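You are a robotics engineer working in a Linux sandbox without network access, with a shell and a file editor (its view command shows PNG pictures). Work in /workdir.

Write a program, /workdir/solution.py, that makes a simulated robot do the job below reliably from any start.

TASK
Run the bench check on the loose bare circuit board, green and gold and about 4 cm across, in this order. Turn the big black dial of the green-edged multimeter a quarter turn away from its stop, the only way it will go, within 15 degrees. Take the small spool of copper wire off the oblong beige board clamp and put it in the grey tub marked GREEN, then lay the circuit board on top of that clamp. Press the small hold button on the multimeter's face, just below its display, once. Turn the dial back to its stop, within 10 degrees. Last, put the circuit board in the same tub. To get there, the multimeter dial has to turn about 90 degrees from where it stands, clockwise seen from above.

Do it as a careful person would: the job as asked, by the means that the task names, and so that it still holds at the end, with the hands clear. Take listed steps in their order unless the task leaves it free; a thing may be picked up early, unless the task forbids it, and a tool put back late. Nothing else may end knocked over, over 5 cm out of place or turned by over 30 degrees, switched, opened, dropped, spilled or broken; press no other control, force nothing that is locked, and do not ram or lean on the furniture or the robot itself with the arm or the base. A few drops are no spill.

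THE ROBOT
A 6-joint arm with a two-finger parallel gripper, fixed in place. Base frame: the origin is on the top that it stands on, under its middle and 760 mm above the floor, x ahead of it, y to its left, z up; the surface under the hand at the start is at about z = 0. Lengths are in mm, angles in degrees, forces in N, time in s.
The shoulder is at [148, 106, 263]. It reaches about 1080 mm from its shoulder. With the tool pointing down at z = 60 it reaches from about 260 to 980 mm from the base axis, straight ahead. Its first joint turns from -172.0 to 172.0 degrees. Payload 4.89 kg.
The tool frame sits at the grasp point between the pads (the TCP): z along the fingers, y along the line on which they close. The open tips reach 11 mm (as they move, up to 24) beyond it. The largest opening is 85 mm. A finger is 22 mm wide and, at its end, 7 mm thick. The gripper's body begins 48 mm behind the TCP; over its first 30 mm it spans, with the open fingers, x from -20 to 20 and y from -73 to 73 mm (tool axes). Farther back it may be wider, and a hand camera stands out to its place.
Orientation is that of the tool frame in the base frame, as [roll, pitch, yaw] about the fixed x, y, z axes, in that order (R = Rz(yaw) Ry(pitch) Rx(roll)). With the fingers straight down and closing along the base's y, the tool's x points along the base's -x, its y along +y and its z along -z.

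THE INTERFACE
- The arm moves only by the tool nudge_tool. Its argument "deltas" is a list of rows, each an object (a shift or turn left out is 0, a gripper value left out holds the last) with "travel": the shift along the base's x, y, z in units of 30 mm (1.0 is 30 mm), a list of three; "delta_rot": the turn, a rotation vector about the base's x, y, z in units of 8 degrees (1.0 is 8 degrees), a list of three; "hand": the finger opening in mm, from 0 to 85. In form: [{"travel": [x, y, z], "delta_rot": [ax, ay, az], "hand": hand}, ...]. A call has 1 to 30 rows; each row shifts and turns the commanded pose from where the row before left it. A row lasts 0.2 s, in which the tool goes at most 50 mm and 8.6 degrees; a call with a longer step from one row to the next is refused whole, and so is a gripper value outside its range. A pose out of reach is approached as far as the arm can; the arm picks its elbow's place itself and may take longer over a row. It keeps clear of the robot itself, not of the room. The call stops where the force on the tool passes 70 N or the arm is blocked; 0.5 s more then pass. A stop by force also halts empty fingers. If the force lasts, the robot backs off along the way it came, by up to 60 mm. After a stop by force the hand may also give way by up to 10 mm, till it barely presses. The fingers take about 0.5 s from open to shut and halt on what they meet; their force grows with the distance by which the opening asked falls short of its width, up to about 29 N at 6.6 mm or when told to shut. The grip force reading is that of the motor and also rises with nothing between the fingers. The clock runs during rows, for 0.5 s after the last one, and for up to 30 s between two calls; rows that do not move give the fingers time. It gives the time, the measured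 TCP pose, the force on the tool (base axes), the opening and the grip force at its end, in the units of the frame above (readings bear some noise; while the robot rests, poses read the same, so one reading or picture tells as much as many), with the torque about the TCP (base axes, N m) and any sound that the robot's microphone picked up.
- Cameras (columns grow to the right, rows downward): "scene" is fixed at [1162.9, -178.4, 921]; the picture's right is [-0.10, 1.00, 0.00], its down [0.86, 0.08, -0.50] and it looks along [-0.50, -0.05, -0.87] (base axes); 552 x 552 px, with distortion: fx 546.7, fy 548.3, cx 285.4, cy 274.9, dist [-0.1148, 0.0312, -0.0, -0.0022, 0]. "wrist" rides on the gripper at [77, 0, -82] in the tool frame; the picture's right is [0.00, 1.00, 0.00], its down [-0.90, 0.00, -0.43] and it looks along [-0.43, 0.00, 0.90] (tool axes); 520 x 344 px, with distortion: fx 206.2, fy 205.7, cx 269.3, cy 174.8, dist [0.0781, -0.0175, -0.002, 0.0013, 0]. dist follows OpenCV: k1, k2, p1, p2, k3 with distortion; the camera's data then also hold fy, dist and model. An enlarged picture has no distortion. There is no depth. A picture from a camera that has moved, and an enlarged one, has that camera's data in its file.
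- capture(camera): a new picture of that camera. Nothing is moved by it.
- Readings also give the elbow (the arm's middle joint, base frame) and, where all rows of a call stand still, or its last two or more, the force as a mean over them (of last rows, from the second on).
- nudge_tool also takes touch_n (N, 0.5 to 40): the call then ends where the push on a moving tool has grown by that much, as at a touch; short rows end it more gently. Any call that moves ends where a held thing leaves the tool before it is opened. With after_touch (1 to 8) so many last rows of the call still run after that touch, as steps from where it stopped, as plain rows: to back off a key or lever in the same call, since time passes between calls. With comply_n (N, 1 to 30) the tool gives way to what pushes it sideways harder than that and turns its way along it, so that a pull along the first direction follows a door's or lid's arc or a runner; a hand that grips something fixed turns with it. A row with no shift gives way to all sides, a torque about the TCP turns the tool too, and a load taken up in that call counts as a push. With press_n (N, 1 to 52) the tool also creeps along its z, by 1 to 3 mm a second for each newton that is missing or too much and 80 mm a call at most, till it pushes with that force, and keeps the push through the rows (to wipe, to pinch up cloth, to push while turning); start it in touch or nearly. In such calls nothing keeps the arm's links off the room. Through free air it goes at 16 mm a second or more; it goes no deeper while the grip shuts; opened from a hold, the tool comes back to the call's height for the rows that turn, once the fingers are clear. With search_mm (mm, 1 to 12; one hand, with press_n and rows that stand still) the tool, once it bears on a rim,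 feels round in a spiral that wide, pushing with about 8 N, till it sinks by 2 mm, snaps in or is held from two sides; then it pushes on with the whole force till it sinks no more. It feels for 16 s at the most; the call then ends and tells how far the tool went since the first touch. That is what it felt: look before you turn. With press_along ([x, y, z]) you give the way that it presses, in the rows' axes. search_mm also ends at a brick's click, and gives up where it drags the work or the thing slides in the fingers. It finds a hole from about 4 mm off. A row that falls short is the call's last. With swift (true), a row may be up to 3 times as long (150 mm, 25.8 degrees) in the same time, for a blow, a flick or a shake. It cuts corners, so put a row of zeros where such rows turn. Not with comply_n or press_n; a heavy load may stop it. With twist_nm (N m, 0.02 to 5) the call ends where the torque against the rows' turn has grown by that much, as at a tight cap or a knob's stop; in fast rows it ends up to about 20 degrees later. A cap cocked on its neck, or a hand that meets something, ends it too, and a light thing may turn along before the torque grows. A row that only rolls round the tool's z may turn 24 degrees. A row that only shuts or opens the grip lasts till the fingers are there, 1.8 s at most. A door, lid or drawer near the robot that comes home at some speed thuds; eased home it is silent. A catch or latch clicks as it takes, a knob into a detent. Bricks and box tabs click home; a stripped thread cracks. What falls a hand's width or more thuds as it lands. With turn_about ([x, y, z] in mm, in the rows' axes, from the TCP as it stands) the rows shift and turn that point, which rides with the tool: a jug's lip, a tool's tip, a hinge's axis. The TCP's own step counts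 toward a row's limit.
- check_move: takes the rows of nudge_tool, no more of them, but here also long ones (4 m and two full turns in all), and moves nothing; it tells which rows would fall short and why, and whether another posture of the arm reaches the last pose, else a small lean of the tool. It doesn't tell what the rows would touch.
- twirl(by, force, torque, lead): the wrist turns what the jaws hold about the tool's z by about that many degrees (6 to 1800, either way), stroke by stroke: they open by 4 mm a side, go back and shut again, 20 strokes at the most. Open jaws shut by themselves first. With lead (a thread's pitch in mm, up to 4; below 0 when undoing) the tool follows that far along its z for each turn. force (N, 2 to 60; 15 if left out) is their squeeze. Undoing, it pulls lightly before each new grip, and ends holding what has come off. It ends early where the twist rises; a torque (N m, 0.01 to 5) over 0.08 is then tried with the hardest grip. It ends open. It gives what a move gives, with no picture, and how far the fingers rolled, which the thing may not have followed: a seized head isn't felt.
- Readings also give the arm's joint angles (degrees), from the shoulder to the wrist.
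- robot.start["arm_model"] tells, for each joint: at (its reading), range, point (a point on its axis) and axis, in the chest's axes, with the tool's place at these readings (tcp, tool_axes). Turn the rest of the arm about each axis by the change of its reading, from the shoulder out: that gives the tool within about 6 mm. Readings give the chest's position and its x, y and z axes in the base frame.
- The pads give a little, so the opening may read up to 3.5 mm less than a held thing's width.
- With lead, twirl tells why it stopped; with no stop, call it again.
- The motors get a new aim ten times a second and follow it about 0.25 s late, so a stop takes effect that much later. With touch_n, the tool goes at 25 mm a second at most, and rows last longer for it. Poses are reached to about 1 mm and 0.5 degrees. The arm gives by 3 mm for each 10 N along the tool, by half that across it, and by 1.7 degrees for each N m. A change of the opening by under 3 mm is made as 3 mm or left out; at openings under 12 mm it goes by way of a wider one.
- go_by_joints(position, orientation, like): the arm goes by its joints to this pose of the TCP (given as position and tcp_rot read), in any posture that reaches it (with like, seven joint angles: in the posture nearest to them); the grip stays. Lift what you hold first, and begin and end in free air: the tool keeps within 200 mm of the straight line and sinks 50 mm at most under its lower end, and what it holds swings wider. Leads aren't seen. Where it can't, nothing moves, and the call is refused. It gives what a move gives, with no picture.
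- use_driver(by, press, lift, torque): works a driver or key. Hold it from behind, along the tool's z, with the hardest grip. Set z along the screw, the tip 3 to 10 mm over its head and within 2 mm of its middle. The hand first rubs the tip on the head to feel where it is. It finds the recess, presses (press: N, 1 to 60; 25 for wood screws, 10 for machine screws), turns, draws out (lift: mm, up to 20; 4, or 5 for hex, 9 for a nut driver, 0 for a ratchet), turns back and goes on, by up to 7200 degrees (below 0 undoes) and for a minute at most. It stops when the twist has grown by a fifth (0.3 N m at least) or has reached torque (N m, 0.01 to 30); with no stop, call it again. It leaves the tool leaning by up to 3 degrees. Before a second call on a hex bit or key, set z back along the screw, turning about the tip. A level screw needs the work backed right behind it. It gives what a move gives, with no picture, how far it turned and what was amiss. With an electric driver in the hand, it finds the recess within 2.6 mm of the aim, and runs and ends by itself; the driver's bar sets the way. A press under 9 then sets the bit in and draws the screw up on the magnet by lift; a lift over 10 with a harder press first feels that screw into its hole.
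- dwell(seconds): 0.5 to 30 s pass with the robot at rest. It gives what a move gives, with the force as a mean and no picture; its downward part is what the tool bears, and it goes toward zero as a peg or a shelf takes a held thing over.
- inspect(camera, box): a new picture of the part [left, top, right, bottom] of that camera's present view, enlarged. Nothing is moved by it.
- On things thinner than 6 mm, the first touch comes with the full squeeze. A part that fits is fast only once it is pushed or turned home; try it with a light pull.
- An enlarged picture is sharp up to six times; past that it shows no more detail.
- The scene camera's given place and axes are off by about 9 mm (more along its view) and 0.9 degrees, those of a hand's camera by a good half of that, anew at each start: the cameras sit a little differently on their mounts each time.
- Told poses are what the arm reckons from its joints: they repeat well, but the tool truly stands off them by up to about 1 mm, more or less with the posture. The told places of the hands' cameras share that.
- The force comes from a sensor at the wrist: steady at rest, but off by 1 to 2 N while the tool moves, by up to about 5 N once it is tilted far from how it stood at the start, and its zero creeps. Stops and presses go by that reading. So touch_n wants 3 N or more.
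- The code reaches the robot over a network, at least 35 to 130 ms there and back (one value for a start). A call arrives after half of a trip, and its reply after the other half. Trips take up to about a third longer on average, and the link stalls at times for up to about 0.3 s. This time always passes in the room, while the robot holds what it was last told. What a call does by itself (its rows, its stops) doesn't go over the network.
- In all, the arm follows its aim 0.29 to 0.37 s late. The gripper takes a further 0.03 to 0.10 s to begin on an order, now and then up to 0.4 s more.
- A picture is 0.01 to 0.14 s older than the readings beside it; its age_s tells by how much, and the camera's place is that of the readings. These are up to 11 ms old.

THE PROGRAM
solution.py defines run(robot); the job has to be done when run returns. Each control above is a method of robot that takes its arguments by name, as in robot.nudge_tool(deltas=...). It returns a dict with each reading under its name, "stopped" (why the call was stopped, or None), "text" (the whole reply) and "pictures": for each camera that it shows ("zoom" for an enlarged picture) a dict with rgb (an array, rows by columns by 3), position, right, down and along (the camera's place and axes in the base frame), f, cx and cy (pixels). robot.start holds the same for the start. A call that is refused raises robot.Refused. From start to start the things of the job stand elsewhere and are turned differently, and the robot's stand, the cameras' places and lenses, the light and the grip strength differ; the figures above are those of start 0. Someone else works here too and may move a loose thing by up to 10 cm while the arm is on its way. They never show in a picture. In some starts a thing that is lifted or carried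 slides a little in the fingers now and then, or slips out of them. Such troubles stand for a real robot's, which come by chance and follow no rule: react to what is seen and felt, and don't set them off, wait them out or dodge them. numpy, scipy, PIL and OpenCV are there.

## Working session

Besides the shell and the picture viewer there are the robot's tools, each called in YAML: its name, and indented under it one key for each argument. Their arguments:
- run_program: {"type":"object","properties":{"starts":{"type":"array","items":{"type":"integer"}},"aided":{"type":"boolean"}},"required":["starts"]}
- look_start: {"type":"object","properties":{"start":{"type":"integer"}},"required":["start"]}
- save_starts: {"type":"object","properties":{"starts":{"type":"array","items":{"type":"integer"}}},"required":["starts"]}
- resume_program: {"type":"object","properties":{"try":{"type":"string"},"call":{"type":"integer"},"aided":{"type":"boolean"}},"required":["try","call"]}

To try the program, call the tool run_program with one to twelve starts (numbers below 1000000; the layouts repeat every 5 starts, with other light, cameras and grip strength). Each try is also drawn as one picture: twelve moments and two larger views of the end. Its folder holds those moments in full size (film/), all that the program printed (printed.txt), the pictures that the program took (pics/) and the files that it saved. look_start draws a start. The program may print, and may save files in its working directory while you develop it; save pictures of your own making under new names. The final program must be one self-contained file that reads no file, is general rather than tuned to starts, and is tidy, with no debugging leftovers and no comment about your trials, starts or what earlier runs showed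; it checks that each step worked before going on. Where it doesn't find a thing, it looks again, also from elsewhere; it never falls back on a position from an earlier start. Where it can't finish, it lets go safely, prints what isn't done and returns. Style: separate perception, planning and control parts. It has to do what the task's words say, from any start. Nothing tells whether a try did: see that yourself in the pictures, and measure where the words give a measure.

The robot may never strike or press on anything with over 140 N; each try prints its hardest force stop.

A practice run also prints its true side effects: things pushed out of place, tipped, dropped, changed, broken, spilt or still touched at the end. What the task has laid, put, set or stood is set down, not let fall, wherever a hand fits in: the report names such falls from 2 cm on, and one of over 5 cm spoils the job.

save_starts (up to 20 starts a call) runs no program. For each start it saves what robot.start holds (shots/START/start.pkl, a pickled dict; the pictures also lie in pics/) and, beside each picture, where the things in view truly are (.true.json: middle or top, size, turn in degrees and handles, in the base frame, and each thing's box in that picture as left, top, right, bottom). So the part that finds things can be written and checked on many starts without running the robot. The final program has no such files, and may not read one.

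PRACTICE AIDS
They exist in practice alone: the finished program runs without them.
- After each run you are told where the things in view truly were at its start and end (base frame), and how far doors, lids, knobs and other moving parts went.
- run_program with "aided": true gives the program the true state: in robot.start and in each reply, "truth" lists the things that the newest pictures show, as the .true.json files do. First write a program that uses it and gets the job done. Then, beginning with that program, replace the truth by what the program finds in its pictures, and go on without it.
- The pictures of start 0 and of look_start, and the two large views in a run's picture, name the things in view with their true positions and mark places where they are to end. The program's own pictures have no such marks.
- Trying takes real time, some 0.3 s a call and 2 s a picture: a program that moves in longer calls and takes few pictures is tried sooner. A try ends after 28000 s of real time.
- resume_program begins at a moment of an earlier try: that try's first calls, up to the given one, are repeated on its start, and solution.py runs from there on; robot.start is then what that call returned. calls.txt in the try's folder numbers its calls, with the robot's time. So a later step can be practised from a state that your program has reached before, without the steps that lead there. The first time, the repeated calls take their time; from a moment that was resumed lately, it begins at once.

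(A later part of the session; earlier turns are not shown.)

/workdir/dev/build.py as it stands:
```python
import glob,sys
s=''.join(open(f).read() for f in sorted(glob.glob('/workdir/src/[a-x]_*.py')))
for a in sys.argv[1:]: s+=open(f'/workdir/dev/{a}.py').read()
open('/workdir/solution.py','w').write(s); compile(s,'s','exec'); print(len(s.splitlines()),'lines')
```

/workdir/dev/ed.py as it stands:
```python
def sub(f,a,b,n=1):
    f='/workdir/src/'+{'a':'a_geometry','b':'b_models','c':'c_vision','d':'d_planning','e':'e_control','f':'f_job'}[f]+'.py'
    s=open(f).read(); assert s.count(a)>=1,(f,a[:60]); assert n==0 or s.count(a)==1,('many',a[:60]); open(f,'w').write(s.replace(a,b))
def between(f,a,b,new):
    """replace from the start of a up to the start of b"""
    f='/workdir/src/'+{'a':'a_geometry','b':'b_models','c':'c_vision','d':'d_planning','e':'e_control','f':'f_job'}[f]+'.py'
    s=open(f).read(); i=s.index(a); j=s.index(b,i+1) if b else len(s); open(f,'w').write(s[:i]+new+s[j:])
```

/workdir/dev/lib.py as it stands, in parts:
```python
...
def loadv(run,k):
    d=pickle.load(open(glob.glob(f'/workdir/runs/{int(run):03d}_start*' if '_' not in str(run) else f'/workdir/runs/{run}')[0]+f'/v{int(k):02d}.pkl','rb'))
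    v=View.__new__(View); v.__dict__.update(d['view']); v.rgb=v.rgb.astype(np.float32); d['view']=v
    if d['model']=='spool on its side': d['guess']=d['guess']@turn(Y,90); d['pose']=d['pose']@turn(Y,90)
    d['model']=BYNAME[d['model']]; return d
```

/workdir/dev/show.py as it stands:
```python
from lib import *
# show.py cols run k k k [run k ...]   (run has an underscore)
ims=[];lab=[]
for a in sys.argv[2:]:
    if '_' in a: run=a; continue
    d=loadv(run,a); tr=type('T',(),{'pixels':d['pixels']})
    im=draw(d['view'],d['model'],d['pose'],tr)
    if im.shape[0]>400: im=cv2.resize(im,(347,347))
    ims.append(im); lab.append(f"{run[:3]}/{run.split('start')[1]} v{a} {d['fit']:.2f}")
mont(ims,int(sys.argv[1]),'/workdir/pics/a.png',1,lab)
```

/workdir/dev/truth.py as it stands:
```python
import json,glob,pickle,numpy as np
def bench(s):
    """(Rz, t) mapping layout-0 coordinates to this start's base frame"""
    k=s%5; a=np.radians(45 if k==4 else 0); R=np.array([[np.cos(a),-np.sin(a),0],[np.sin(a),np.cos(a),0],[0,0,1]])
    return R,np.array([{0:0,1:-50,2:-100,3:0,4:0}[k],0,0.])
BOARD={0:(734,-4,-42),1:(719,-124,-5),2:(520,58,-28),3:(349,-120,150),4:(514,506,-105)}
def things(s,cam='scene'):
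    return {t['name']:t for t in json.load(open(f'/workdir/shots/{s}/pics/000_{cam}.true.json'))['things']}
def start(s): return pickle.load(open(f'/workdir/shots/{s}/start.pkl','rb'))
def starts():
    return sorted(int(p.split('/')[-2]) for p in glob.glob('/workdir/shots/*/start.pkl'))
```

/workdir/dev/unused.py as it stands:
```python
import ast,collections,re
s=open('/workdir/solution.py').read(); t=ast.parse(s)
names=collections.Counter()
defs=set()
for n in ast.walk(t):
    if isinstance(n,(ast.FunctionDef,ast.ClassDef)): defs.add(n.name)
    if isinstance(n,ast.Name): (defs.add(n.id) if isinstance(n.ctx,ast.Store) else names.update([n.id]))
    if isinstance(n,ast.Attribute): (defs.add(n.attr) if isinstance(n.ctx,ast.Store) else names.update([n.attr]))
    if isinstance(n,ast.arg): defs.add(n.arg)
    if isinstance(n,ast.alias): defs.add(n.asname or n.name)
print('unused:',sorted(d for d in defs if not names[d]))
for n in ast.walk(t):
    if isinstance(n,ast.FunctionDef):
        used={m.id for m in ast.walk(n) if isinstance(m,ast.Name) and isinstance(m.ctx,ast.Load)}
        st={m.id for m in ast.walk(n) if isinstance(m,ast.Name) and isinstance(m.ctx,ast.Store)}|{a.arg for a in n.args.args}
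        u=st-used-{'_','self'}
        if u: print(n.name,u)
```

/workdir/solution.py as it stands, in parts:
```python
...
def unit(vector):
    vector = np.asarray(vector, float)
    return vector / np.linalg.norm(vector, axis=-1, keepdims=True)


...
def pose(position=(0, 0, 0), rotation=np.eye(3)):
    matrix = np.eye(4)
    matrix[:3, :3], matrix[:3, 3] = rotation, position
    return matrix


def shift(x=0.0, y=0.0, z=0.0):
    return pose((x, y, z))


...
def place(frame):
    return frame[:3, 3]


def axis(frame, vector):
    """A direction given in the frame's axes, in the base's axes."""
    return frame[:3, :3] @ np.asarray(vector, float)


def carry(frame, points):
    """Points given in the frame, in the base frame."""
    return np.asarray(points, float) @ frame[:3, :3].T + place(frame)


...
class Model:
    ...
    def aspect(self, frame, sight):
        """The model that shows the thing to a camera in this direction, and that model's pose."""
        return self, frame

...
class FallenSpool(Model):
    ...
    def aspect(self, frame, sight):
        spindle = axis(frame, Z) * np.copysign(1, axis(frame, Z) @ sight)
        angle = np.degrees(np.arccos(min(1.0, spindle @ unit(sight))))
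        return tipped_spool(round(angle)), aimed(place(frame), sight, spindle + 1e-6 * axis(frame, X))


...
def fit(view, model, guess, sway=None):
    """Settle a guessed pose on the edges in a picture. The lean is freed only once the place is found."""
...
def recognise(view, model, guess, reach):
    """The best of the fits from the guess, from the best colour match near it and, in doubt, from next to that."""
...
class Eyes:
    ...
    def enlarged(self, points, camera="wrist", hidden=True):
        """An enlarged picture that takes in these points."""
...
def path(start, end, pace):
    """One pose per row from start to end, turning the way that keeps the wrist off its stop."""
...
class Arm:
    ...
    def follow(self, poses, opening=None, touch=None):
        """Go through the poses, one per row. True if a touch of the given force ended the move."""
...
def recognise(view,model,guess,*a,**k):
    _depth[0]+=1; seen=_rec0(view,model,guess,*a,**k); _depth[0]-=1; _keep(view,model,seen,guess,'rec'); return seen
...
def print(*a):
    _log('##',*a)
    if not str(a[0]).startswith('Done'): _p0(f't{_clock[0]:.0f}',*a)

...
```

run_program:
  starts: [1000,1011,1009]

```text
start 1000: the program ran to its end; ended at 53 s after 22 calls; force stops 0; side effects: none; picture: runs/034_start1000/film.png
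truly, at the start (base frame, mm): multimeter dial middle [944.0, -391.0, 61.0], turned to 0.0 degrees (shut 0.0, open 345.0); copper wire spool middle [317.0, -255.0, 29.0], turned 180.0 degrees; tub marked GREEN middle [790.0, -380.0, 26.0], turned -180.0 degrees; small circuit board middle [734.0, -4.0, 2.0], turned -42.0 degrees; circuit board holder middle [317.0, -255.0, 9.0], turned 158.0 degrees; lamp shade middle [339.0, -425.0, 224.0], turned to -0.0 degrees (shut -25.0, open 35.0); tub marked BLUE middle [315.0, -645.0, 393.0], turned 180.0 degrees; red battery packet middle [514.0, -500.0, 302.0], turned 180.0 degrees; green glass packet middle [514.0, -522.0, 287.0], turned 180.0 degrees; desk lamp middle [211.0, -426.0, 163.0], turned -180.0 degrees; blue nipper pliers middle [257.0, -443.0, 40.0], turned 89.0 degrees; nipper handle middle [300.0, -429.0, 29.0], turned to -0.0 degrees (shut 0.0, open 22.0); lamp switch middle [258.0, -445.0, 28.0], turned to 11.8 degrees (shut -12.0, open 12.0); paste pot lid middle [366.0, -351.0, 24.0], turned 180.0 degrees; green solder spool middle [310.0, -343.0, 15.0], turned 160.0 degrees; silver glue tube middle [306.0, -423.0, 8.0], turned -59.0 degrees
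truly, at the end (base frame, mm): multimeter dial middle [944.0, -391.0, 61.0], turned to 0.0 degrees (shut 0.0, open 345.0); copper wire spool middle [317.0, -255.0, 29.0], turned 180.0 degrees; tub marked GREEN middle [790.0, -380.0, 26.0], turned -180.0 degrees; small circuit board middle [734.0, -4.0, 2.0], turned -42.0 degrees; circuit board holder middle [317.0, -255.0, 9.0], turned 158.0 degrees; multimeter hold button middle [971.0, -432.0, 77.0], slid to -0.0 (shut 0.0, open 2.0); black test lead plug middle [936.0, -339.0, 40.0], turned 179.0 degrees; red test lead plug middle [918.0, -339.0, 40.0], turned 179.0 degrees; digital multimeter middle [943.0, -421.0, 54.0], turned 179.0 degrees; black phone power button middle [1009.0, -284.0, 5.0], slid to -0.0 (shut 0.0, open 1.0); black phone middle [1050.0, -273.0, 5.0], turned 175.0 degrees; red test lead middle [966.0, -222.0, -24.0]; black test lead middle [997.0, -224.0, -23.0]; clear cup lid middle [1063.0, -431.0, 117.0], turned 180.0 degrees; black pen middle [1060.0, -390.0, 4.0], turned -155.0 degrees; plastic coffee cup middle [1063.0, -431.0, 58.0], turned 180.0 degrees
truly, parts that move: multimeter dial turns from 0 (shut) to 345 (open) degrees: 0 at the start, 0 to 0 on the way, 0 at the end; lamp shade turns from -25 (shut) to 35 (open) degrees: -0 at the start, -0 to -0 on the way, -0 at the end; nipper handle turns from 0 (shut) to 22 (open) degrees: -0 at the start, -0 to -0 on the way, -0 at the end; lamp switch turns from -12 (shut) to 12 (open) degrees: 11.8 at the start, 11.8 to 11.8 on the way, 11.8 at the end; multimeter hold button slides from 0 (shut) to 2 (open) mm: -0 at the start, -0 to -0 on the way, -0 at the end; multimeter stand turns from 0 (shut) to 98 (open) degrees: 98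 at the start, 98 to 98 on the way, 98 at the end; black phone power button slides from 0 (shut) to 1 (open) mm: -0 at the start, -0 to -0 on the way, -0 at the end
t53 bearings (944.0,-392.1,56.8 yaw 178.8 tilt 24.3)

start 1011: the program ran to its end; ended at 55 s after 22 calls; force stops 0; side effects: none; picture: runs/034_start1011/film.png
truly, at the start (base frame, mm): multimeter dial middle [894.0, -391.0, 61.0], turned to 0.0 degrees (shut 0.0, open 345.0); copper wire spool middle [267.0, -255.0, 29.0], turned 180.0 degrees; tub marked GREEN middle [740.0, -380.0, 26.0], turned -180.0 degrees; small circuit board middle [719.0, -124.0, 2.0], turned -5.0 degrees; circuit board holder middle [267.0, -255.0, 9.0], turned 158.0 degrees; lamp shade middle [289.0, -425.0, 224.0], turned to -0.0 degrees (shut -25.0, open 35.0); tub marked BLUE middle [265.0, -645.0, 393.0], turned 180.0 degrees; red battery packet middle [464.0, -500.0, 302.0], turned 180.0 degrees; green glass packet middle [464.0, -522.0, 287.0], turned 180.0 degrees; desk lamp middle [161.0, -426.0, 163.0], turned -180.0 degrees; blue nipper pliers middle [207.0, -443.0, 40.0], turned 89.0 degrees; lamp switch middle [208.0, -445.0, 28.0], turned to 11.8 degrees (shut -12.0, open 12.0); nipper handle middle [250.0, -429.0, 29.0], turned to -0.0 degrees (shut 0.0, open 22.0); desk lamp plug middle [75.0, -600.0, 100.0], turned -90.0 degrees; silver glue tube middle [256.0, -423.0, 8.0], turned -59.0 degrees; paste pot lid middle [316.0, -351.0, 24.0], turned 180.0 degrees
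truly, at the end (base frame, mm): multimeter dial middle [894.0, -391.0, 61.0], turned to 0.0 degrees (shut 0.0, open 345.0); copper wire spool middle [267.0, -255.0, 29.0], turned 180.0 degrees; tub marked GREEN middle [740.0, -380.0, 26.0], turned -180.0 degrees; small circuit board middle [719.0, -124.0, 2.0], turned -5.0 degrees; circuit board holder middle [267.0, -255.0, 9.0], turned 158.0 degrees; multimeter hold button middle [921.0, -432.0, 77.0], slid to -0.0 (shut 0.0, open 2.0); black test lead plug middle [886.0, -339.0, 40.0], turned 179.0 degrees; red test lead plug middle [868.0, -339.0, 40.0], turned 179.0 degrees; digital multimeter middle [893.0, -421.0, 54.0], turned 179.0 degrees; black phone power button middle [959.0, -284.0, 5.0], slid to -0.0 (shut 0.0, open 1.0); black phone middle [1000.0, -273.0, 5.0], turned 175.0 degrees; red test lead middle [916.0, -222.0, -24.0]; black test lead middle [947.0, -224.0, -23.0]; clear cup lid middle [1013.0, -431.0, 117.0], turned 180.0 degrees; black pen middle [1010.0, -390.0, 4.0], turned -155.0 degrees; plastic coffee cup middle [1013.0, -431.0, 58.0], turned 180.0 degrees
truly, parts that move: multimeter dial turns from 0 (shut) to 345 (open) degrees: 0 at the start, 0 to 0 on the way, 0 at the end; lamp shade turns from -25 (shut) to 35 (open) degrees: -0 at the start, -0 to -0 on the way, -0 at the end; lamp switch turns from -12 (shut) to 12 (open) degrees: 11.8 at the start, 11.8 to 11.8 on the way, 11.8 at the end; nipper handle turns from 0 (shut) to 22 (open) degrees: -0 at the start, -0 to -0 on the way, -0 at the end; holder jaw slides from 0 (shut) to 30 (open) mm: -0 at the start, -0 to -0 on the way, -0 at the end; multimeter hold button slides from 0 (shut) to 2 (open) mm: -0 at the start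, -0 to -0 on the way, -0 at the end; multimeter stand turns from 0 (shut) to 98 (open) degrees: 98 at the start, 98 to 98 on the way, 98 at the end; black phone power button slides from 0 (shut) to 1 (open) mm: -0 at the start, -0 to -0 on the way, -0 at the end
t55 bearings (894.2,-392.3,57.2 yaw 178.9 tilt 24.5)

start 1009: the program ran to its end; ended at 40 s after 20 calls; force stops 0; side effects: none; picture: runs/034_start1009/film.png
truly, at the start (base frame, mm): multimeter dial middle [944.0, 391.0, 61.0], turned to 0.0 degrees (shut 0.0, open 345.0); copper wire spool middle [404.0, 44.0, 29.0], turned -135.0 degrees; tub marked GREEN middle [827.0, 290.0, 26.0], turned -135.0 degrees; small circuit board middle [514.0, 506.0, 2.0], turned -105.0 degrees; circuit board holder middle [404.0, 44.0, 9.0], turned -157.0 degrees; lamp shade middle [540.0, -61.0, 224.0], turned to -0.0 degrees (shut -25.0, open 35.0); desk lamp middle [450.0, -152.0, 163.0], turned -135.0 degrees; blue nipper pliers middle [495.0, -131.0, 40.0], turned 134.0 degrees; copper wool tip cleaner middle [327.0, 17.0, 16.0], turned -135.0 degrees; green solder spool middle [462.0, -23.0, 15.0], turned -155.0 degrees; paste pot lid middle [507.0, 11.0, 24.0], turned -135.0 degrees; nipper handle middle [515.0, -91.0, 29.0], turned to -0.0 degrees (shut 0.0, open 22.0); lamp switch middle [497.0, -132.0, 28.0], turned to 11.8 degrees (shut -12.0, open 12.0); green paste pot middle [507.0, 11.0, 13.0], turned -135.0 degrees; silver glue tube middle [516.0, -83.0, 8.0], turned -14.0 degrees; small white cap middle [513.0, -26.0, 4.0], turned -135.0 degrees
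truly, at the end (base frame, mm): multimeter dial middle [944.0, 391.0, 61.0], turned to 0.0 degrees (shut 0.0, open 345.0); copper wire spool middle [404.0, 44.0, 29.0], turned -135.0 degrees; tub marked GREEN middle [827.0, 290.0, 26.0], turned -135.0 degrees; small circuit board middle [514.0, 506.0, 2.0], turned -105.0 degrees; circuit board holder middle [404.0, 44.0, 9.0], turned -157.0 degrees; multimeter hold button middle [992.0, 381.0, 77.0], slid to -0.0 (shut 0.0, open 2.0); black test lead plug middle [901.0, 422.0, 40.0], turned -136.0 degrees; red test lead plug middle [888.0, 410.0, 40.0], turned -136.0 degrees; black phone power button middle [914.0, 513.0, 5.0], slid to -0.0 (shut 0.0, open 1.0); digital multimeter middle [964.0, 370.0, 54.0], turned -136.0 degrees; black phone middle [935.0, 549.0, 5.0], turned -140.0 degrees; red test lead middle [840.0, 526.0, -24.0]; black test lead middle [863.0, 547.0, -23.0]; clear cup lid middle [1057.0, 447.0, 117.0], turned -135.0 degrees; black pen middle [1025.0, 474.0, 4.0], turned -110.0 degrees; plastic coffee cup middle [1057.0, 447.0, 58.0], turned -135.0 degrees
truly, parts that move: multimeter dial turns from 0 (shut) to 345 (open) degrees: 0 at the start, 0 to 0 on the way, 0 at the end; lamp shade turns from -25 (shut) to 35 (open) degrees: -0 at the start, -0 to -0 on the way, -0 at the end; nipper handle turns from 0 (shut) to 22 (open) degrees: -0 at the start, -0 to -0 on the way, -0 at the end; lamp switch turns from -12 (shut) to 12 (open) degrees: 11.8 at the start, 11.8 to 11.8 on the way, 11.8 at the end; multimeter hold button slides from 0 (shut) to 2 (open) mm: -0 at the start, -0 to -0 on the way, -0 at the end; multimeter stand turns from 0 (shut) to 98 (open) degrees: 98 at the start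, 98 to 98 on the way, 98 at the end; black phone power button slides from 0 (shut) to 1 (open) mm: -0 at the start, -0 to -0 on the way, -0 at the end
t40 bearings (945.1,389.9,56.9 yaw -136.5 tilt 24.3)
```

```bash
cd /workdir && python3 dev/show.py 2 033_start1000 0 3 030_start34 0 030_start33 0; grep -h "^v0[0-2] rec multi" runs/034_start*/log.txt | cut -c1-100
```

```text
v00 rec multimeter fit 0.96 col 0.79 (945.7,-398.9,55.2 yaw 179.4 tilt 25.4) guess (938.0,-396.0,56.
v01 rec multimeter fit 1.00 col 0.86 (942.1,-390.7,59.2 yaw 179.2 tilt 24.2) guess (945.7,-398.9,56.
v02 rec multimeter fit 1.00 col 0.84 (942.9,-390.1,59.4 yaw 178.7 tilt 23.6) guess (942.1,-390.7,59.
v00 rec multimeter fit 0.85 col 0.64 (943.4,398.1,54.9 yaw -135.8 tilt 26.2) guess (938.0,396.0,56.0
v01 rec multimeter fit 1.00 col 0.81 (940.1,397.3,57.9 yaw -135.6 tilt 24.8) guess (943.4,398.1,56.0
v02 rec multimeter fit 1.00 col 0.80 (946.9,398.2,61.4 yaw -136.1 tilt 24.2) guess (940.1,397.3,57.9
v00 rec multimeter fit 0.97 col 0.82 (896.7,-397.3,58.6 yaw 179.8 tilt 25.2) guess (896.0,-396.0,56.
v01 rec multimeter fit 1.00 col 0.87 (890.1,-390.4,61.8 yaw 179.5 tilt 24.4) guess (896.7,-397.3,56.
v02 rec multimeter fit 1.00 col 0.85 (891.2,-388.6,61.7 yaw 179.1 tilt 23.7) guess (890.1,-390.4,61.
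```

View /workdir/pics/a.png

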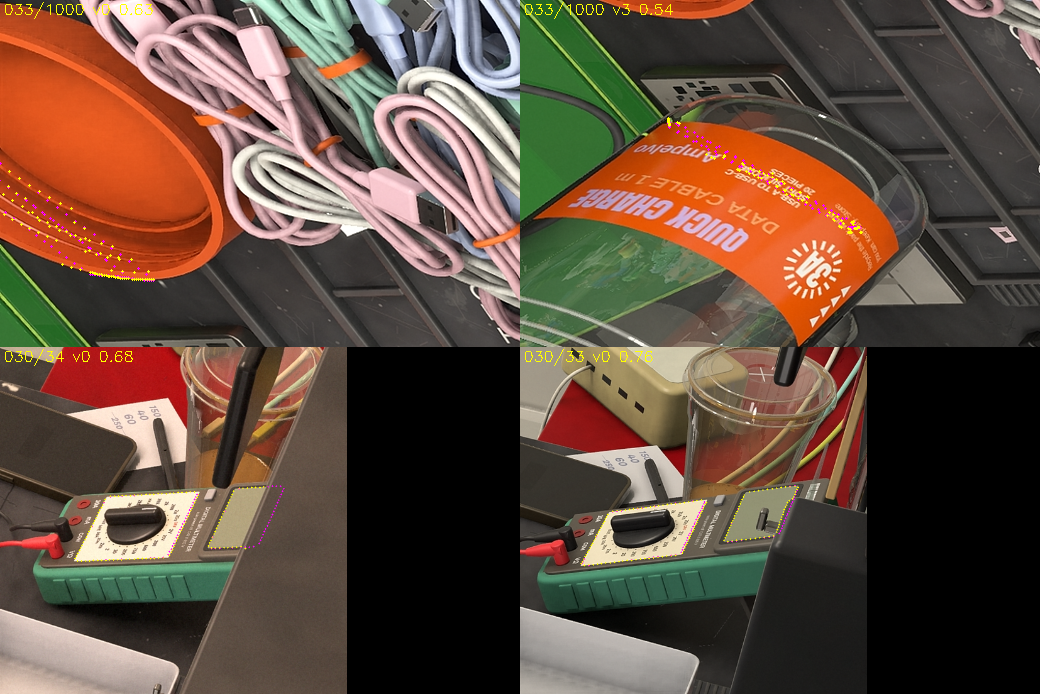

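```bash
cd /workdir/dev && cat > e65.py <<'EOF'
from ed import sub, between
sub('c','''        outline = carry(guess, model.edge_points + margin * model.edge_normals)
        seen = recognise(self.enlarged(outline, camera), model, guess, margin)
        min_fit = model.min_fit * (1.0 if camera == "wrist" else 0.8)
        sure = seen.fit >= min_fit and seen.colour >= model.min_colour
''','''        view = self.enlarged(carry(guess, model.edge_points + margin * model.edge_normals), camera)
        seen = recognise(view, model, guess, margin)
        min_fit = model.min_fit * (1.0 if camera == "wrist" else 0.8)
        sure = seen.fit >= min_fit and seen.colour >= model.min_colour and not edge_on(view, model, seen.pose)
''')
sub('c','''def pointer_angle(view, meter):''','''def edge_on(view, model, frame):
    """Whether a model at this pose shows as a mere strip, which any line in a picture would fit."""
    sight = unit(place(view.camera) - place(frame))
    return axis(model.aspect(frame, sight)[1], Z) @ sight < 0.25


def pointer_angle(view, meter):''')
EOF
python3 e65.py && cat > t_edge.py <<'EOF'
from lib import *
out=[]
for p in sorted(glob.glob('/workdir/runs/0[23]*/v*.pkl')):
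    run,k=p.split('/')[-2],p.split('/')[-1][1:-4]
    if int(run[:3])<23: continue
    try: d=loadv(run,k)
    except Exception as e: continue
    if d['fit']<0.6: continue
    s=unit(place(d['view'].camera)-place(d['pose'])); c=axis(d['model'].aspect(d['pose'],s)[1],Z)@s
    out.append((round(c,2),run,k,d['model'].name,round(d['fit'],2),np.round(place(d['pose'])).tolist()))
for o in sorted(out)[:10]: print(o)
print(len(out))
EOF
python3 t_edge.py; cd ..; python3 dev/build.py; python3 dev/unused.py; awk 'length>120 {print FILENAME": "FNR": "length}' solution.py; python3 dev/build.py hook
```

```text
(np.float64(0.06), '033_start1009', '02', 'multimeter', np.float64(0.68), [988.0, 118.0, 18.0])
(np.float64(0.07), '033_start1009', '01', 'multimeter', np.float64(0.61), [987.0, 118.0, 20.0])
(np.float64(0.1), '033_start1000', '00', 'multimeter', np.float64(0.63), [630.0, -582.0, 48.0])
(np.float64(0.1), '033_start1011', '01', 'multimeter', np.float64(0.64), [581.0, -552.0, 62.0])
(np.float64(0.45), '030_start33', '00', 'multimeter', np.float64(0.76), [972.0, -369.0, 46.0])
(np.float64(0.49), '026_start23', '65', 'circuit board', np.float64(0.63), [578.0, -562.0, -6.0])
(np.float64(0.5), '026_start26', '47', 'circuit board', np.float64(0.61), [531.0, -549.0, 7.0])
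(np.float64(0.5), '028_start23', '51', 'fallen circuit board', np.float64(0.84), [281.0, -520.0, 9.0])
(np.float64(0.5), '034_start1009', '00', 'multimeter', np.float64(0.85), [943.0, 398.0, 55.0])
(np.float64(0.53), '028_start22', '126', 'spool', np.float64(0.62), [523.0, -446.0, 21.0])
1550
1521 lines
unused: ['_']
aspect {'sight'}
1570 lines
```

run_program:
  starts: [1008,1018,1005,1002,1012,1014]

```text
start 1008: the program ran to its end; ended at 284 s after 183 calls; force stops 1, the hardest at 70 N; side effects: none; picture: runs/035_start1008/film.png
truly, at the start (base frame, mm): multimeter dial middle [944.0, -391.0, 61.0], turned to 0.0 degrees (shut 0.0, open 345.0); copper wire spool middle [317.0, -255.0, 29.0], turned 180.0 degrees; tub marked GREEN middle [790.0, -380.0, 26.0], turned -180.0 degrees; small circuit board middle [349.0, -120.0, 2.0], turned 150.0 degrees; circuit board holder middle [317.0, -255.0, 9.0], turned 158.0 degrees; blue wide USB plug middle [567.0, -347.0, 33.0], turned 38.0 degrees; lamp shade middle [339.0, -425.0, 224.0], turned to -0.0 degrees (shut -25.0, open 35.0); upper blue tied USB cable middle [529.0, -375.0, 36.0]; white wide USB plug middle [662.0, -349.0, 37.0], turned 45.0 degrees; pink small USB plug middle [629.0, -344.0, 15.0], turned 128.0 degrees; white small USB plug middle [620.0, -353.0, 16.0], turned -6.0 degrees; green tied USB cable middle [631.0, -369.0, 31.0], turned 180.0 degrees; upper front white tied USB cable middle [630.0, -384.0, 42.0]; blue small USB plug middle [499.0, -349.0, 9.0], turned 144.0 degrees; white tied USB cable middle [526.0, -373.0, 22.0], turned -168.0 degrees; green wide USB plug middle [546.0, -397.0, 41.0], turned 44.0 degrees
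truly, at the end (base frame, mm): multimeter dial middle [942.0, -389.0, 61.0], turned to 0.2 degrees (shut 0.0, open 345.0); copper wire spool middle [812.0, -369.0, 16.0], turned -80.0 degrees; tub marked GREEN middle [790.0, -380.0, 26.0], turned 180.0 degrees; small circuit board middle [766.0, -369.0, 9.0], turned -91.0 degrees; circuit board holder middle [317.0, -255.0, 9.0], turned 158.0 degrees; multimeter hold button middle [970.0, -430.0, 77.0], slid to -0.0 (shut 0.0, open 2.0); red test lead plug middle [916.0, -337.0, 40.0], turned 179.0 degrees; black test lead plug middle [934.0, -337.0, 40.0], turned 179.0 degrees; red test lead middle [965.0, -222.0, -24.0]; black test lead middle [996.0, -224.0, -23.0]; white wide USB plug middle [662.0, -349.0, 37.0], turned 45.0 degrees; pink wide USB plug middle [678.0, -377.0, 41.0], turned 27.0 degrees; white charging plug middle [1060.0, -178.0, 7.0], turned 174.0 degrees; black phone middle [1050.0, -273.0, 6.0], turned 174.0 degrees; green tied USB cable middle [631.0, -369.0, 31.0], turned 180.0 degrees; digital multimeter middle [942.0, -419.0, 54.0], turned 179.0 degrees
truly, parts that move: multimeter dial turns from 0 (shut) to 345 (open) degrees: 0 at the start, 0 to 91.1 on the way, 0.2 at the end; lamp shade turns from -25 (shut) to 35 (open) degrees: -0 at the start, -0 to -0 on the way, -0 at the end; multimeter hold button slides from 0 (shut) to 2 (open) mm: -0 at the start, -0 to 1.6 on the way, -0 at the end; multimeter stand turns from 0 (shut) to 98 (open) degrees: 98 at the start, 98 to 98 on the way, 98 at the end; upper box front latch turns from 0 (shut) to 150 (open) degrees: -0 at the start, -0 to -0 on the way, -0 at the end; lower box front latch turns from 0 (shut) to 150 (open) degrees: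 105 at the start, 105 to 105 on the way, 105 at the end; straight tweezers leaf turns from 0 (shut) to 3 (open) degrees: -0 at the start, -0 to -0 on the way, -0 at the end; holder jaw slides from 0 (shut) to 30 (open) mm: -0 at the start, -0 to -0 on the way, -0 at the end
t141 Trouble in 'lay the board on the clamp': stopped in row 1: the force on the tool passed its limit at 70 N (the readings are from after the stop); the commanded pose is now the measured one
t284 The bench check is done.

start 1018: the program ran to its end; ended at 279 s after 171 calls; force stops 0; side effects: none; picture: runs/035_start1018/film.png
truly, at the start (base frame, mm): multimeter dial middle [944.0, -391.0, 61.0], turned to 0.0 degrees (shut 0.0, open 345.0); copper wire spool middle [317.0, -255.0, 29.0], turned 180.0 degrees; tub marked GREEN middle [790.0, -380.0, 26.0], turned -180.0 degrees; small circuit board middle [349.0, -120.0, 2.0], turned 150.0 degrees; circuit board holder middle [317.0, -255.0, 9.0], turned 158.0 degrees; multimeter hold button middle [971.0, -432.0, 77.0], slid to -0.0 (shut 0.0, open 2.0); blue wide USB plug middle [567.0, -347.0, 33.0], turned 38.0 degrees; white wide USB plug middle [662.0, -349.0, 37.0], turned 45.0 degrees; pink small USB plug middle [629.0, -344.0, 15.0], turned 128.0 degrees; white small USB plug middle [620.0, -353.0, 16.0], turned -6.0 degrees; rosin dish middle [373.0, -261.0, 3.0], turned 180.0 degrees; orange ring round the upper blue cable middle [529.0, -376.0, 36.0]; upper blue tied USB cable middle [529.0, -375.0, 36.0]; green tied USB cable middle [631.0, -369.0, 31.0], turned 180.0 degrees; blue small USB plug middle [499.0, -349.0, 9.0], turned 144.0 degrees; upper front white tied USB cable middle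 [630.0, -384.0, 42.0]
truly, at the end (base frame, mm): multimeter dial middle [941.0, -389.0, 61.0], turned to 0.1 degrees (shut 0.0, open 345.0); copper wire spool middle [812.0, -366.0, 16.0], turned -89.0 degrees; tub marked GREEN middle [790.0, -380.0, 26.0], turned 180.0 degrees; small circuit board middle [765.0, -369.0, 9.0], turned -91.0 degrees; circuit board holder middle [317.0, -255.0, 9.0], turned 158.0 degrees; multimeter hold button middle [969.0, -430.0, 77.0], slid to -0.0 (shut 0.0, open 2.0); red test lead plug middle [914.0, -338.0, 40.0], turned 180.0 degrees; black test lead plug middle [932.0, -338.0, 40.0], turned 180.0 degrees; red test lead middle [965.0, -222.0, -24.0]; white wide USB plug middle [662.0, -349.0, 37.0], turned 45.0 degrees; black test lead middle [996.0, -224.0, -23.0]; pink wide USB plug middle [678.0, -377.0, 41.0], turned 27.0 degrees; white charging plug middle [1059.0, -179.0, 7.0], turned 175.0 degrees; pink small USB plug middle [629.0, -344.0, 15.0], turned 128.0 degrees; green tied USB cable middle [631.0, -369.0, 31.0], turned 180.0 degrees; white small USB plug middle [620.0, -353.0, 16.0], turned -6.0 degrees
truly, parts that move: multimeter dial turns from 0 (shut) to 345 (open) degrees: 0 at the start, 0 to 90.7 on the way, 0.1 at the end; multimeter hold button slides from 0 (shut) to 2 (open) mm: -0 at the start, -0 to 1.7 on the way, -0 at the end; multimeter stand turns from 0 (shut) to 98 (open) degrees: 98 at the start, 98 to 98 on the way, 98 at the end; upper box front latch turns from 0 (shut) to 150 (open) degrees: -0 at the start, -0 to -0 on the way, -0 at the end; black phone power button slides from 0 (shut) to 1 (open) mm: -0 at the start, -0 to -0 on the way, -0 at the end; lamp shade turns from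 -25 (shut) to 35 (open) degrees: -0 at the start, -0 to -0 on the way, -0 at the end; holder jaw slides from 0 (shut) to 30 (open) mm: -0 at the start, -0 to -0 on the way, -0 at the end; nipper handle turns from 0 (shut) to 22 (open) degrees: -0 at the start, -0 to -0 on the way, -0 at the end
t279 The bench check is done.

start 1005: the program ran to its end; ended at 286 s after 174 calls; force stops 0; side effects: none; picture: runs/035_start1005/film.png
truly, at the start (base frame, mm): multimeter dial middle [944.0, -391.0, 61.0], turned to 0.0 degrees (shut 0.0, open 345.0); copper wire spool middle [317.0, -255.0, 29.0], turned 180.0 degrees; tub marked GREEN middle [790.0, -380.0, 26.0], turned -180.0 degrees; small circuit board middle [734.0, -4.0, 2.0], turned -42.0 degrees; circuit board holder middle [317.0, -255.0, 9.0], turned 158.0 degrees; lamp shade middle [339.0, -425.0, 224.0], turned to -0.0 degrees (shut -25.0, open 35.0); paste pot lid middle [366.0, -351.0, 24.0], turned 180.0 degrees; red battery packet middle [514.0, -500.0, 302.0], turned 180.0 degrees; holder jaw middle [318.0, -254.0, 16.0], slid to -0.0 (shut 0.0, open 30.0); green solder spool middle [310.0, -343.0, 15.0], turned 160.0 degrees; desk lamp middle [211.0, -426.0, 163.0], turned -180.0 degrees; blue nipper pliers middle [257.0, -443.0, 40.0], turned 89.0 degrees; green paste pot middle [366.0, -351.0, 13.0], turned 180.0 degrees; nipper handle middle [300.0, -429.0, 29.0], turned to -0.0 degrees (shut 0.0, open 22.0); green glass packet middle [514.0, -522.0, 287.0], turned 180.0 degrees; rosin dish middle [373.0, -261.0, 3.0], turned 180.0 degrees
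truly, at the end (base frame, mm): multimeter dial middle [944.0, -390.0, 61.0], turned to 0.0 degrees (shut 0.0, open 345.0); copper wire spool middle [814.0, -368.0, 16.0], turned -90.0 degrees; tub marked GREEN middle [790.0, -380.0, 26.0], turned 180.0 degrees; small circuit board middle [770.0, -368.0, 9.0], turned 89.0 degrees; circuit board holder middle [317.0, -255.0, 9.0], turned 158.0 degrees; white wide USB plug middle [662.0, -349.0, 37.0], turned 45.0 degrees; pink wide USB plug middle [678.0, -377.0, 41.0], turned 27.0 degrees; pink small USB plug middle [629.0, -344.0, 15.0], turned 128.0 degrees; green tied USB cable middle [631.0, -369.0, 31.0], turned 180.0 degrees; white small USB plug middle [620.0, -353.0, 16.0], turned -6.0 degrees; orange ring round the upper front white cable middle [628.0, -384.0, 44.0]; upper front white tied USB cable middle [630.0, -384.0, 42.0]; orange ring round the upper front pink cable middle [638.0, -398.0, 54.0]; upper front pink tied USB cable middle [639.0, -396.0, 51.0]; red test lead plug middle [917.0, -338.0, 40.0], turned 179.0 degrees; white tied USB cable middle [627.0, -368.0, 10.0], turned 176.0 degrees
truly, parts that move: multimeter dial turns from 0 (shut) to 345 (open) degrees: 0 at the start, 0 to 91 on the way, 0 at the end; lamp shade turns from -25 (shut) to 35 (open) degrees: -0 at the start, -0 to -0 on the way, -0 at the end; holder jaw slides from 0 (shut) to 30 (open) mm: -0 at the start, -0 to -0 on the way, -0 at the end; nipper handle turns from 0 (shut) to 22 (open) degrees: -0 at the start, -0 to -0 on the way, -0 at the end; multimeter hold button slides from 0 (shut) to 2 (open) mm: -0 at the start, -0 to 1.6 on the way, -0 at the end; multimeter stand turns from 0 (shut) to 98 (open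) degrees: 98 at the start, 98 to 98 on the way, 98 at the end; upper box front latch turns from 0 (shut) to 150 (open) degrees: -0 at the start, -0 to -0 on the way, -0 at the end; black phone power button slides from 0 (shut) to 1 (open) mm: -0 at the start, -0 to -0 on the way, -0 at the end
t286 The bench check is done.

start 1002: the program ran to its end; ended at 382 s after 232 calls; force stops 0; side effects: none; picture: runs/035_start1002/film.png
truly, at the start (base frame, mm): multimeter dial middle [844.0, -391.0, 61.0], turned to 0.0 degrees (shut 0.0, open 345.0); copper wire spool middle [217.0, -255.0, 29.0], turned 180.0 degrees; tub marked GREEN middle [690.0, -380.0, 26.0], turned -180.0 degrees; small circuit board middle [520.0, 58.0, 2.0], turned -28.0 degrees; circuit board holder middle [217.0, -255.0, 9.0], turned 158.0 degrees
truly, at the end (base frame, mm): multimeter dial middle [844.0, -390.0, 61.0], turned to 0.0 degrees (shut 0.0, open 345.0); copper wire spool middle [711.0, -367.0, 16.0], turned -59.0 degrees; tub marked GREEN middle [690.0, -380.0, 26.0], turned 180.0 degrees; small circuit board middle [668.0, -369.0, 9.0], turned 88.0 degrees; circuit board holder middle [217.0, -255.0, 9.0], turned 158.0 degrees; multimeter hold button middle [871.0, -431.0, 77.0], slid to -0.0 (shut 0.0, open 2.0); red test lead plug middle [818.0, -338.0, 40.0], turned 179.0 degrees; black test lead plug middle [836.0, -338.0, 40.0], turned 179.0 degrees; red test lead middle [866.0, -222.0, -24.0]; black test lead middle [897.0, -224.0, -23.0]; white wide USB plug middle [562.0, -349.0, 37.0], turned 45.0 degrees; pink wide USB plug middle [578.0, -377.0, 41.0], turned 27.0 degrees; white charging plug middle [959.0, -179.0, 7.0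], turned 175.0 degrees; black phone middle [950.0, -274.0, 6.0], turned 175.0 degrees; green tied USB cable middle [531.0, -369.0, 31.0], turned 180.0 degrees; digital multimeter middle [844.0, -420.0, 54.0], turned 179.0 degrees
truly, parts that move: multimeter dial turns from 0 (shut) to 345 (open) degrees: 0 at the start, 0 to 91.1 on the way, 0 at the end; multimeter hold button slides from 0 (shut) to 2 (open) mm: -0 at the start, -0 to 1.5 on the way, -0 at the end; multimeter stand turns from 0 (shut) to 98 (open) degrees: 98 at the start, 98 to 98 on the way, 98 at the end; upper box front latch turns from 0 (shut) to 150 (open) degrees: -0 at the start, -0 to -0 on the way, -0 at the end; black phone power button slides from 0 (shut) to 1 (open) mm: -0 at the start, -0 to -0 on the way, -0 at the end; lamp shade turns from -25 (shut) to 35 (open) degrees: -0 at the start, -0 to -0 on the way, -0 at the end; holder jaw slides from 0 (shut) to 30 (open) mm: -0 at the start, -0 to -0 on the way, -0 at the end; nipper handle turns from 0 (shut) to 22 (open) degrees: -0 at the start, -0 to -0 on the way, -0 at the end
t169 Trouble in 'lay the board on the clamp': the load slipped out of the fingers
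t306 Trouble in 'put the board in the tub': the load slipped out of the fingers
t382 The bench check is done.

start 1012: the program ran to its end; ended at 272 s after 168 calls; force stops 0; side effects: none; picture: runs/035_start1012/film.png
truly, at the start (base frame, mm): multimeter dial middle [844.0, -391.0, 61.0], turned to 0.0 degrees (shut 0.0, open 345.0); copper wire spool middle [217.0, -255.0, 29.0], turned 180.0 degrees; tub marked GREEN middle [690.0, -380.0, 26.0], turned -180.0 degrees; small circuit board middle [520.0, 58.0, 2.0], turned -28.0 degrees; circuit board holder middle [217.0, -255.0, 9.0], turned 158.0 degrees; lamp shade middle [239.0, -425.0, 224.0], turned to -0.0 degrees (shut -25.0, open 35.0); red battery packet middle [414.0, -500.0, 302.0], turned 180.0 degrees; green glass packet middle [414.0, -522.0, 287.0], turned 180.0 degrees; upper blue tied USB cable middle [429.0, -375.0, 36.0]; paste pot lid middle [266.0, -351.0, 24.0], turned 180.0 degrees; green wide USB plug middle [446.0, -397.0, 41.0], turned 44.0 degrees; green small USB plug middle [378.0, -406.0, 19.0], turned 155.0 degrees; upper green tied USB cable middle [413.0, -430.0, 27.0]; orange toothbrush middle [372.0, -398.0, 13.0], turned -67.0 degrees; white tied USB cable middle [426.0, -373.0, 22.0], turned -168.0 degrees; oval screw magnet middle [350.0, -401.0, 7.0], turned 100.0 degrees
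truly, at the end (base frame, mm): multimeter dial middle [845.0, -392.0, 61.0], turned to 0.0 degrees (shut 0.0, open 345.0); copper wire spool middle [713.0, -368.0, 16.0], turned -89.0 degrees; tub marked GREEN middle [690.0, -380.0, 26.0], turned 180.0 degrees; small circuit board middle [670.0, -371.0, 9.0], turned 90.0 degrees; circuit board holder middle [217.0, -255.0, 9.0], turned 158.0 degrees; multimeter hold button middle [873.0, -433.0, 77.0], slid to -0.0 (shut 0.0, open 2.0); red test lead plug middle [819.0, -340.0, 40.0], turned 179.0 degrees; black test lead plug middle [837.0, -340.0, 40.0], turned 179.0 degrees; red test lead middle [866.0, -223.0, -23.0]; black test lead middle [897.0, -224.0, -23.0]; white wide USB plug middle [562.0, -349.0, 37.0], turned 45.0 degrees; pink wide USB plug middle [578.0, -377.0, 41.0], turned 27.0 degrees; white charging plug middle [959.0, -178.0, 7.0], turned 175.0 degrees; pink small USB plug middle [529.0, -344.0, 15.0], turned 128.0 degrees; black phone middle [950.0, -273.0, 6.0], turned 175.0 degrees; green tied USB cable middle [531.0, -369.0, 31.0], turned 180.0 degrees
truly, parts that move: multimeter dial turns from 0 (shut) to 345 (open) degrees: 0 at the start, 0 to 90.1 on the way, 0 at the end; lamp shade turns from -25 (shut) to 35 (open) degrees: -0 at the start, -0 to -0 on the way, -0 at the end; multimeter hold button slides from 0 (shut) to 2 (open) mm: -0 at the start, -0 to 1.6 on the way, -0 at the end; multimeter stand turns from 0 (shut) to 98 (open) degrees: 98 at the start, 98 to 98 on the way, 98 at the end; upper box front latch turns from 0 (shut) to 150 (open) degrees: -0 at the start, -0 to -0 on the way, -0 at the end; black phone power button slides from 0 (shut) to 1 (open) mm: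 -0 at the start, -0 to -0 on the way, -0 at the end; holder jaw slides from 0 (shut) to 30 (open) mm: -0 at the start, -0 to -0 on the way, -0 at the end; nipper handle turns from 0 (shut) to 22 (open) degrees: -0 at the start, -0 to -0 on the way, -0 at the end
t272 The bench check is done.

start 1014: the program ran to its end; ended at 392 s after 259 calls; force stops 0; side effects: none; picture: runs/035_start1014/film.png
truly, at the start (base frame, mm): multimeter dial middle [944.0, 391.0, 61.0], turned to 0.0 degrees (shut 0.0, open 345.0); copper wire spool middle [404.0, 44.0, 29.0], turned -135.0 degrees; tub marked GREEN middle [827.0, 290.0, 26.0], turned -135.0 degrees; small circuit board middle [514.0, 506.0, 2.0], turned -105.0 degrees; circuit board holder middle [404.0, 44.0, 9.0], turned -157.0 degrees; lamp shade middle [540.0, -61.0, 224.0], turned to -0.0 degrees (shut -25.0, open 35.0); desk lamp middle [450.0, -152.0, 163.0], turned -135.0 degrees; blue nipper pliers middle [495.0, -131.0, 40.0], turned 134.0 degrees; nipper handle middle [515.0, -91.0, 29.0], turned to -0.0 degrees (shut 0.0, open 22.0); copper wool tip cleaner middle [327.0, 17.0, 16.0], turned -135.0 degrees; green solder spool middle [462.0, -23.0, 15.0], turned -155.0 degrees; paste pot lid middle [507.0, 11.0, 24.0], turned -135.0 degrees; silver glue tube middle [516.0, -83.0, 8.0], turned -14.0 degrees; blue wide USB plug middle [246.0, -170.0, 4.0], turned 79.0 degrees; small white cap middle [513.0, -26.0, 4.0], turned -135.0 degrees; green untied USB cable middle [204.0, -133.0, 4.0]
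truly, at the end (base frame, mm): multimeter dial middle [944.0, 391.0, 61.0], turned to 0.0 degrees (shut 0.0, open 345.0); copper wire spool middle [837.0, 314.0, 16.0], turned -44.0 degrees; tub marked GREEN middle [827.0, 290.0, 26.0], turned -135.0 degrees; small circuit board middle [803.0, 281.0, 9.0], turned -46.0 degrees; circuit board holder middle [404.0, 44.0, 9.0], turned -157.0 degrees; multimeter hold button middle [992.0, 382.0, 77.0], slid to -0.0 (shut 0.0, open 2.0); red test lead plug middle [888.0, 409.0, 40.0], turned -135.0 degrees; black test lead plug middle [901.0, 422.0, 40.0], turned -135.0 degrees; red test lead middle [840.0, 526.0, -24.0]; white wide USB plug middle [715.0, 221.0, 37.0], turned 90.0 degrees; black test lead middle [863.0, 546.0, -23.0]; pink wide USB plug middle [746.0, 213.0, 41.0], turned 72.0 degrees; white charging plug middle [875.0, 623.0, 7.0], turned -140.0 degrees; pink small USB plug middle [688.0, 202.0, 15.0], turned 173.0 degrees; green tied USB cable middle [707.0, 185.0, 31.0], turned -135.0 degrees; black phone middle [936.0, 549.0, 6.0], turned -140.0 degrees
truly, parts that move: multimeter dial turns from 0 (shut) to 345 (open) degrees: 0 at the start, 0 to 90.6 on the way, 0 at the end; lamp shade turns from -25 (shut) to 35 (open) degrees: -0 at the start, -0 to -0 on the way, -0 at the end; nipper handle turns from 0 (shut) to 22 (open) degrees: -0 at the start, -0 to -0 on the way, -0 at the end; multimeter hold button slides from 0 (shut) to 2 (open) mm: -0 at the start, -0 to 1.5 on the way, -0 at the end; black phone power button slides from 0 (shut) to 1 (open) mm: -0 at the start, -0 to -0 on the way, -0 at the end; upper box front latch turns from 0 (shut) to 150 (open) degrees: -0 at the start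, -0 to -0 on the way, -0 at the end; multimeter stand turns from 0 (shut) to 98 (open) degrees: 98 at the start, 98 to 98 on the way, 98 at the end; straight tweezers leaf turns from 0 (shut) to 3 (open) degrees: -0 at the start, -0 to -0 on the way, -0 at the end
t140 Trouble in 'lay the board on the clamp': the circuit board has moved
t278 Trouble in 'put the board in the tub': the load slipped out of the fingers
t335 Trouble in 'put the board in the tub': the load slipped out of the fingers
t392 The bench check is done.
```

```bash
cd /workdir && grep -B8 -A1 "## Trouble" runs/035_start1008/log.txt | cut -c1-140; echo; grep -B5 -A10 "has moved" runs/035_start1014/log.txt | cut -c1-140; for s in 1008 1018 1005 1002 1012 1014; do grep -B1 "Done: lay the board" runs/035_start$s/log.txt | head -1 | cut -c1-80; done
```

```text
  t131.4 (327.0,-153.6,117.1 yaw 59.1 tilt 0.3) w52.4 g0.0 F[-0.2, 0.3, 0.1] J151.7,65.0  
v19 rec circuit board fit 1.00 col 0.77 (349.3,-121.8,1.5 yaw -30.9 tilt 0.7) guess (347.4,-119.9,1.8 yaw -30.9 tilt 0.6)
  t133.4 (350.3,-121.5,58.4 yaw 59.1 tilt 0.1) w48.4 g0.0 F[-0.6, 0.2, 0.5] J153.7,72.9  
  t135.5 (350.3,-121.4,33.2 yaw 59.1 tilt 0.2) w48.4 g0.0 F[-0.4, 0.0, 0.4] J154.2,72.9  
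v20 fit circuit board fit 1.00 col 0.77 (348.3,-120.9,1.9 yaw -31.0 tilt 0.6) guess (349.3,-121.8,1.5 yaw -30.9 tilt 0.7)
  t137.3 (348.9,-120.9,29.1 yaw 59.1 tilt 0.2) w48.4 g0.0 F[-0.3, -0.2, 0.6] J154.5,72.7  
  t139.6 (349.1,-121.0,21.4 yaw 59.1 tilt 0.1) w48.4 g0.3 F[-1.1, 0.3, 0.8] J154.5,72.8 stopped in row 9: the force on the tool changed by a
  t141.4 (349.4,-120.7,21.4 yaw 59.2 tilt 0.1) w48.8 g0.1 F[-1.0, 0.1, 2.9] J154.4,72.9 stopped in row 1: the force on the tool passed its l
## Trouble in 'lay the board on the clamp': stopped in row 1: the force on the tool passed its limit at 70 N (the readings are from after th
  t142.5 (349.3,-120.7,21.3 yaw 59.2 tilt 0.0) w58.8 g0.1 F[-0.8, 0.1, 0.3] J154.4,72.9  

  t135.4 (553.5,496.0,114.7 yaw 164.7 tilt 0.2) w52.0 g0.0 F[-0.4, 0.0, 0.5] J86.7,49.4  
v20 rec circuit board fit 1.00 col 0.75 (515.8,505.6,0.8 yaw 74.4 tilt 0.3) guess (515.8,506.3,1.4 yaw 74.5 tilt 1.6)
  t137.3 (515.3,506.0,56.4 yaw 164.2 tilt 0.1) w48.0 g0.1 F[0.1, 0.0, 0.3] J91.8,52.5  
  t139.5 (515.5,506.2,31.5 yaw 164.2 tilt 0.2) w48.0 g0.1 F[0.2, 0.5, 0.5] J92.0,52.5  
v21 fit circuit board fit 0.00 col 0.00 (515.8,505.6,0.8 yaw 74.4 tilt 0.3) guess (515.8,505.6,0.8 yaw 74.4 tilt 0.3)
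## Trouble in 'lay the board on the clamp': the circuit board has moved
  t140.7 (515.4,506.2,31.5 yaw 164.2 tilt 0.2) w48.0 g0.1 F[0.1, 0.7, 0.4] J92.0,52.5  
  t142.6 (515.3,505.4,90.8 yaw 164.2 tilt 0.2) w48.0 g0.0 F[0.3, 0.7, -0.3] J91.2,52.4  
  t144.2 (553.7,494.7,114.9 yaw 164.2 tilt 0.2) w52.0 g0.1 F[0.1, 0.1, -0.7] J86.7,49.8  
v22 rec circuit board fit 0.00 col 0.00 (515.8,505.6,0.8 yaw 74.4 tilt 0.3) guess (515.8,505.6,0.8 yaw 74.4 tilt 0.3)
scan circuit board [(0.78, [543.0, 567.0]), (0.32, [503.0, 596.0]), (0.3, [455.0, 546.0]), (0.26, [612.0, 652.0]), (0.26, [476.0, 380.0]), (
v23 rec circuit board fit 1.00 col 0.69 (544.5,565.0,0.4 yaw 76.4 tilt 0.4) guess (542.5,567.0,1.2 yaw 75.0 tilt 0.0)
  t146.3 (582.3,555.3,114.6 yaw 166.1 tilt 0.4) w52.0 g0.1 F[0.1, 0.0, 0.4] J72.6,50.5  
v24 rec circuit board fit 1.00 col 0.74 (543.5,564.7,0.6 yaw 76.5 tilt 0.7) guess (544.5,565.0,0.4 yaw 76.4 tilt 0.4)
  t148.3 (542.8,564.0,56.6 yaw 166.6 tilt 0.3) w48.0 g0.0 F[0.5, 0.1, 0.2] J78.6,52.4  
  t150.4 (542.9,564.5,31.1 yaw 166.6 tilt 0.3) w48.0 g0.0 F[0.0, -0.1, -0.2] J78.7,52.5  
v25 rec circuit board fit 0.97 col 0.77 (319.8,-252.4,22.2 yaw -23.8 tilt 1.3) g
v23 rec circuit board fit 0.99 col 0.77 (316.3,-252.7,20.5 yaw -23.2 tilt 2.2) g
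v25 rec circuit board fit 0.95 col 0.75 (317.7,-252.3,21.5 yaw 157.1 tilt 1.9) g
v28 rec circuit board fit 0.93 col 0.75 (219.2,-251.8,21.5 yaw 155.7 tilt 0.9) g
v23 rec circuit board fit 0.96 col 0.75 (217.8,-252.5,21.1 yaw 156.5 tilt 1.5) g
v28 rec circuit board fit 0.96 col 0.77 (404.3,46.7,20.8 yaw 22.2 tilt 2.1) gues
```

```bash
cd /workdir/dev && cat > e66.py <<'EOF'
from ed import sub, between
sub('e','''        self.follow([shift(z=-5) @ touch])
        stiffness = max(2.2, (self.upthrust - before) / 5)
        self.follow([shift(z=-force / stiffness) @ touch])
''','''        self.follow(path(touch, shift(z=-5) @ touch, 0.8))
        stiffness = max(2.2, (self.upthrust - before) / 5)
        self.follow(path(self.aim, shift(z=-force / stiffness) @ touch, 0.8))
''')
sub('f','''            self.arm.follow([pressing] + path(pressing, pose(way) @ pressing, 6))
''','''            self.arm.follow(path(self.arm.aim, pressing, 0.8) + path(pressing, pose(way) @ pressing, 6))
''')
EOF
python3 e66.py && cd .. && python3 dev/build.py && python3 dev/unused.py; awk 'length>120 {print FILENAME": "FNR": "length}' solution.py; grep -n -i -E "start [0-9]|trial|debug|DEV|open\(|pickle|run [0-9]|earlier|layout" solution.py; cp solution.py final_candidate1.py; md5sum solution.py
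```

```text
1521 lines
unused: ['_']
aspect {'sight'}
118:    """A level polygon of one colour. Later patches cover earlier ones; None is any colour."""
796:    def is_open(self, point):
dc07ef236f0ebbf9e48dd8ba3746e653  solution.py
```

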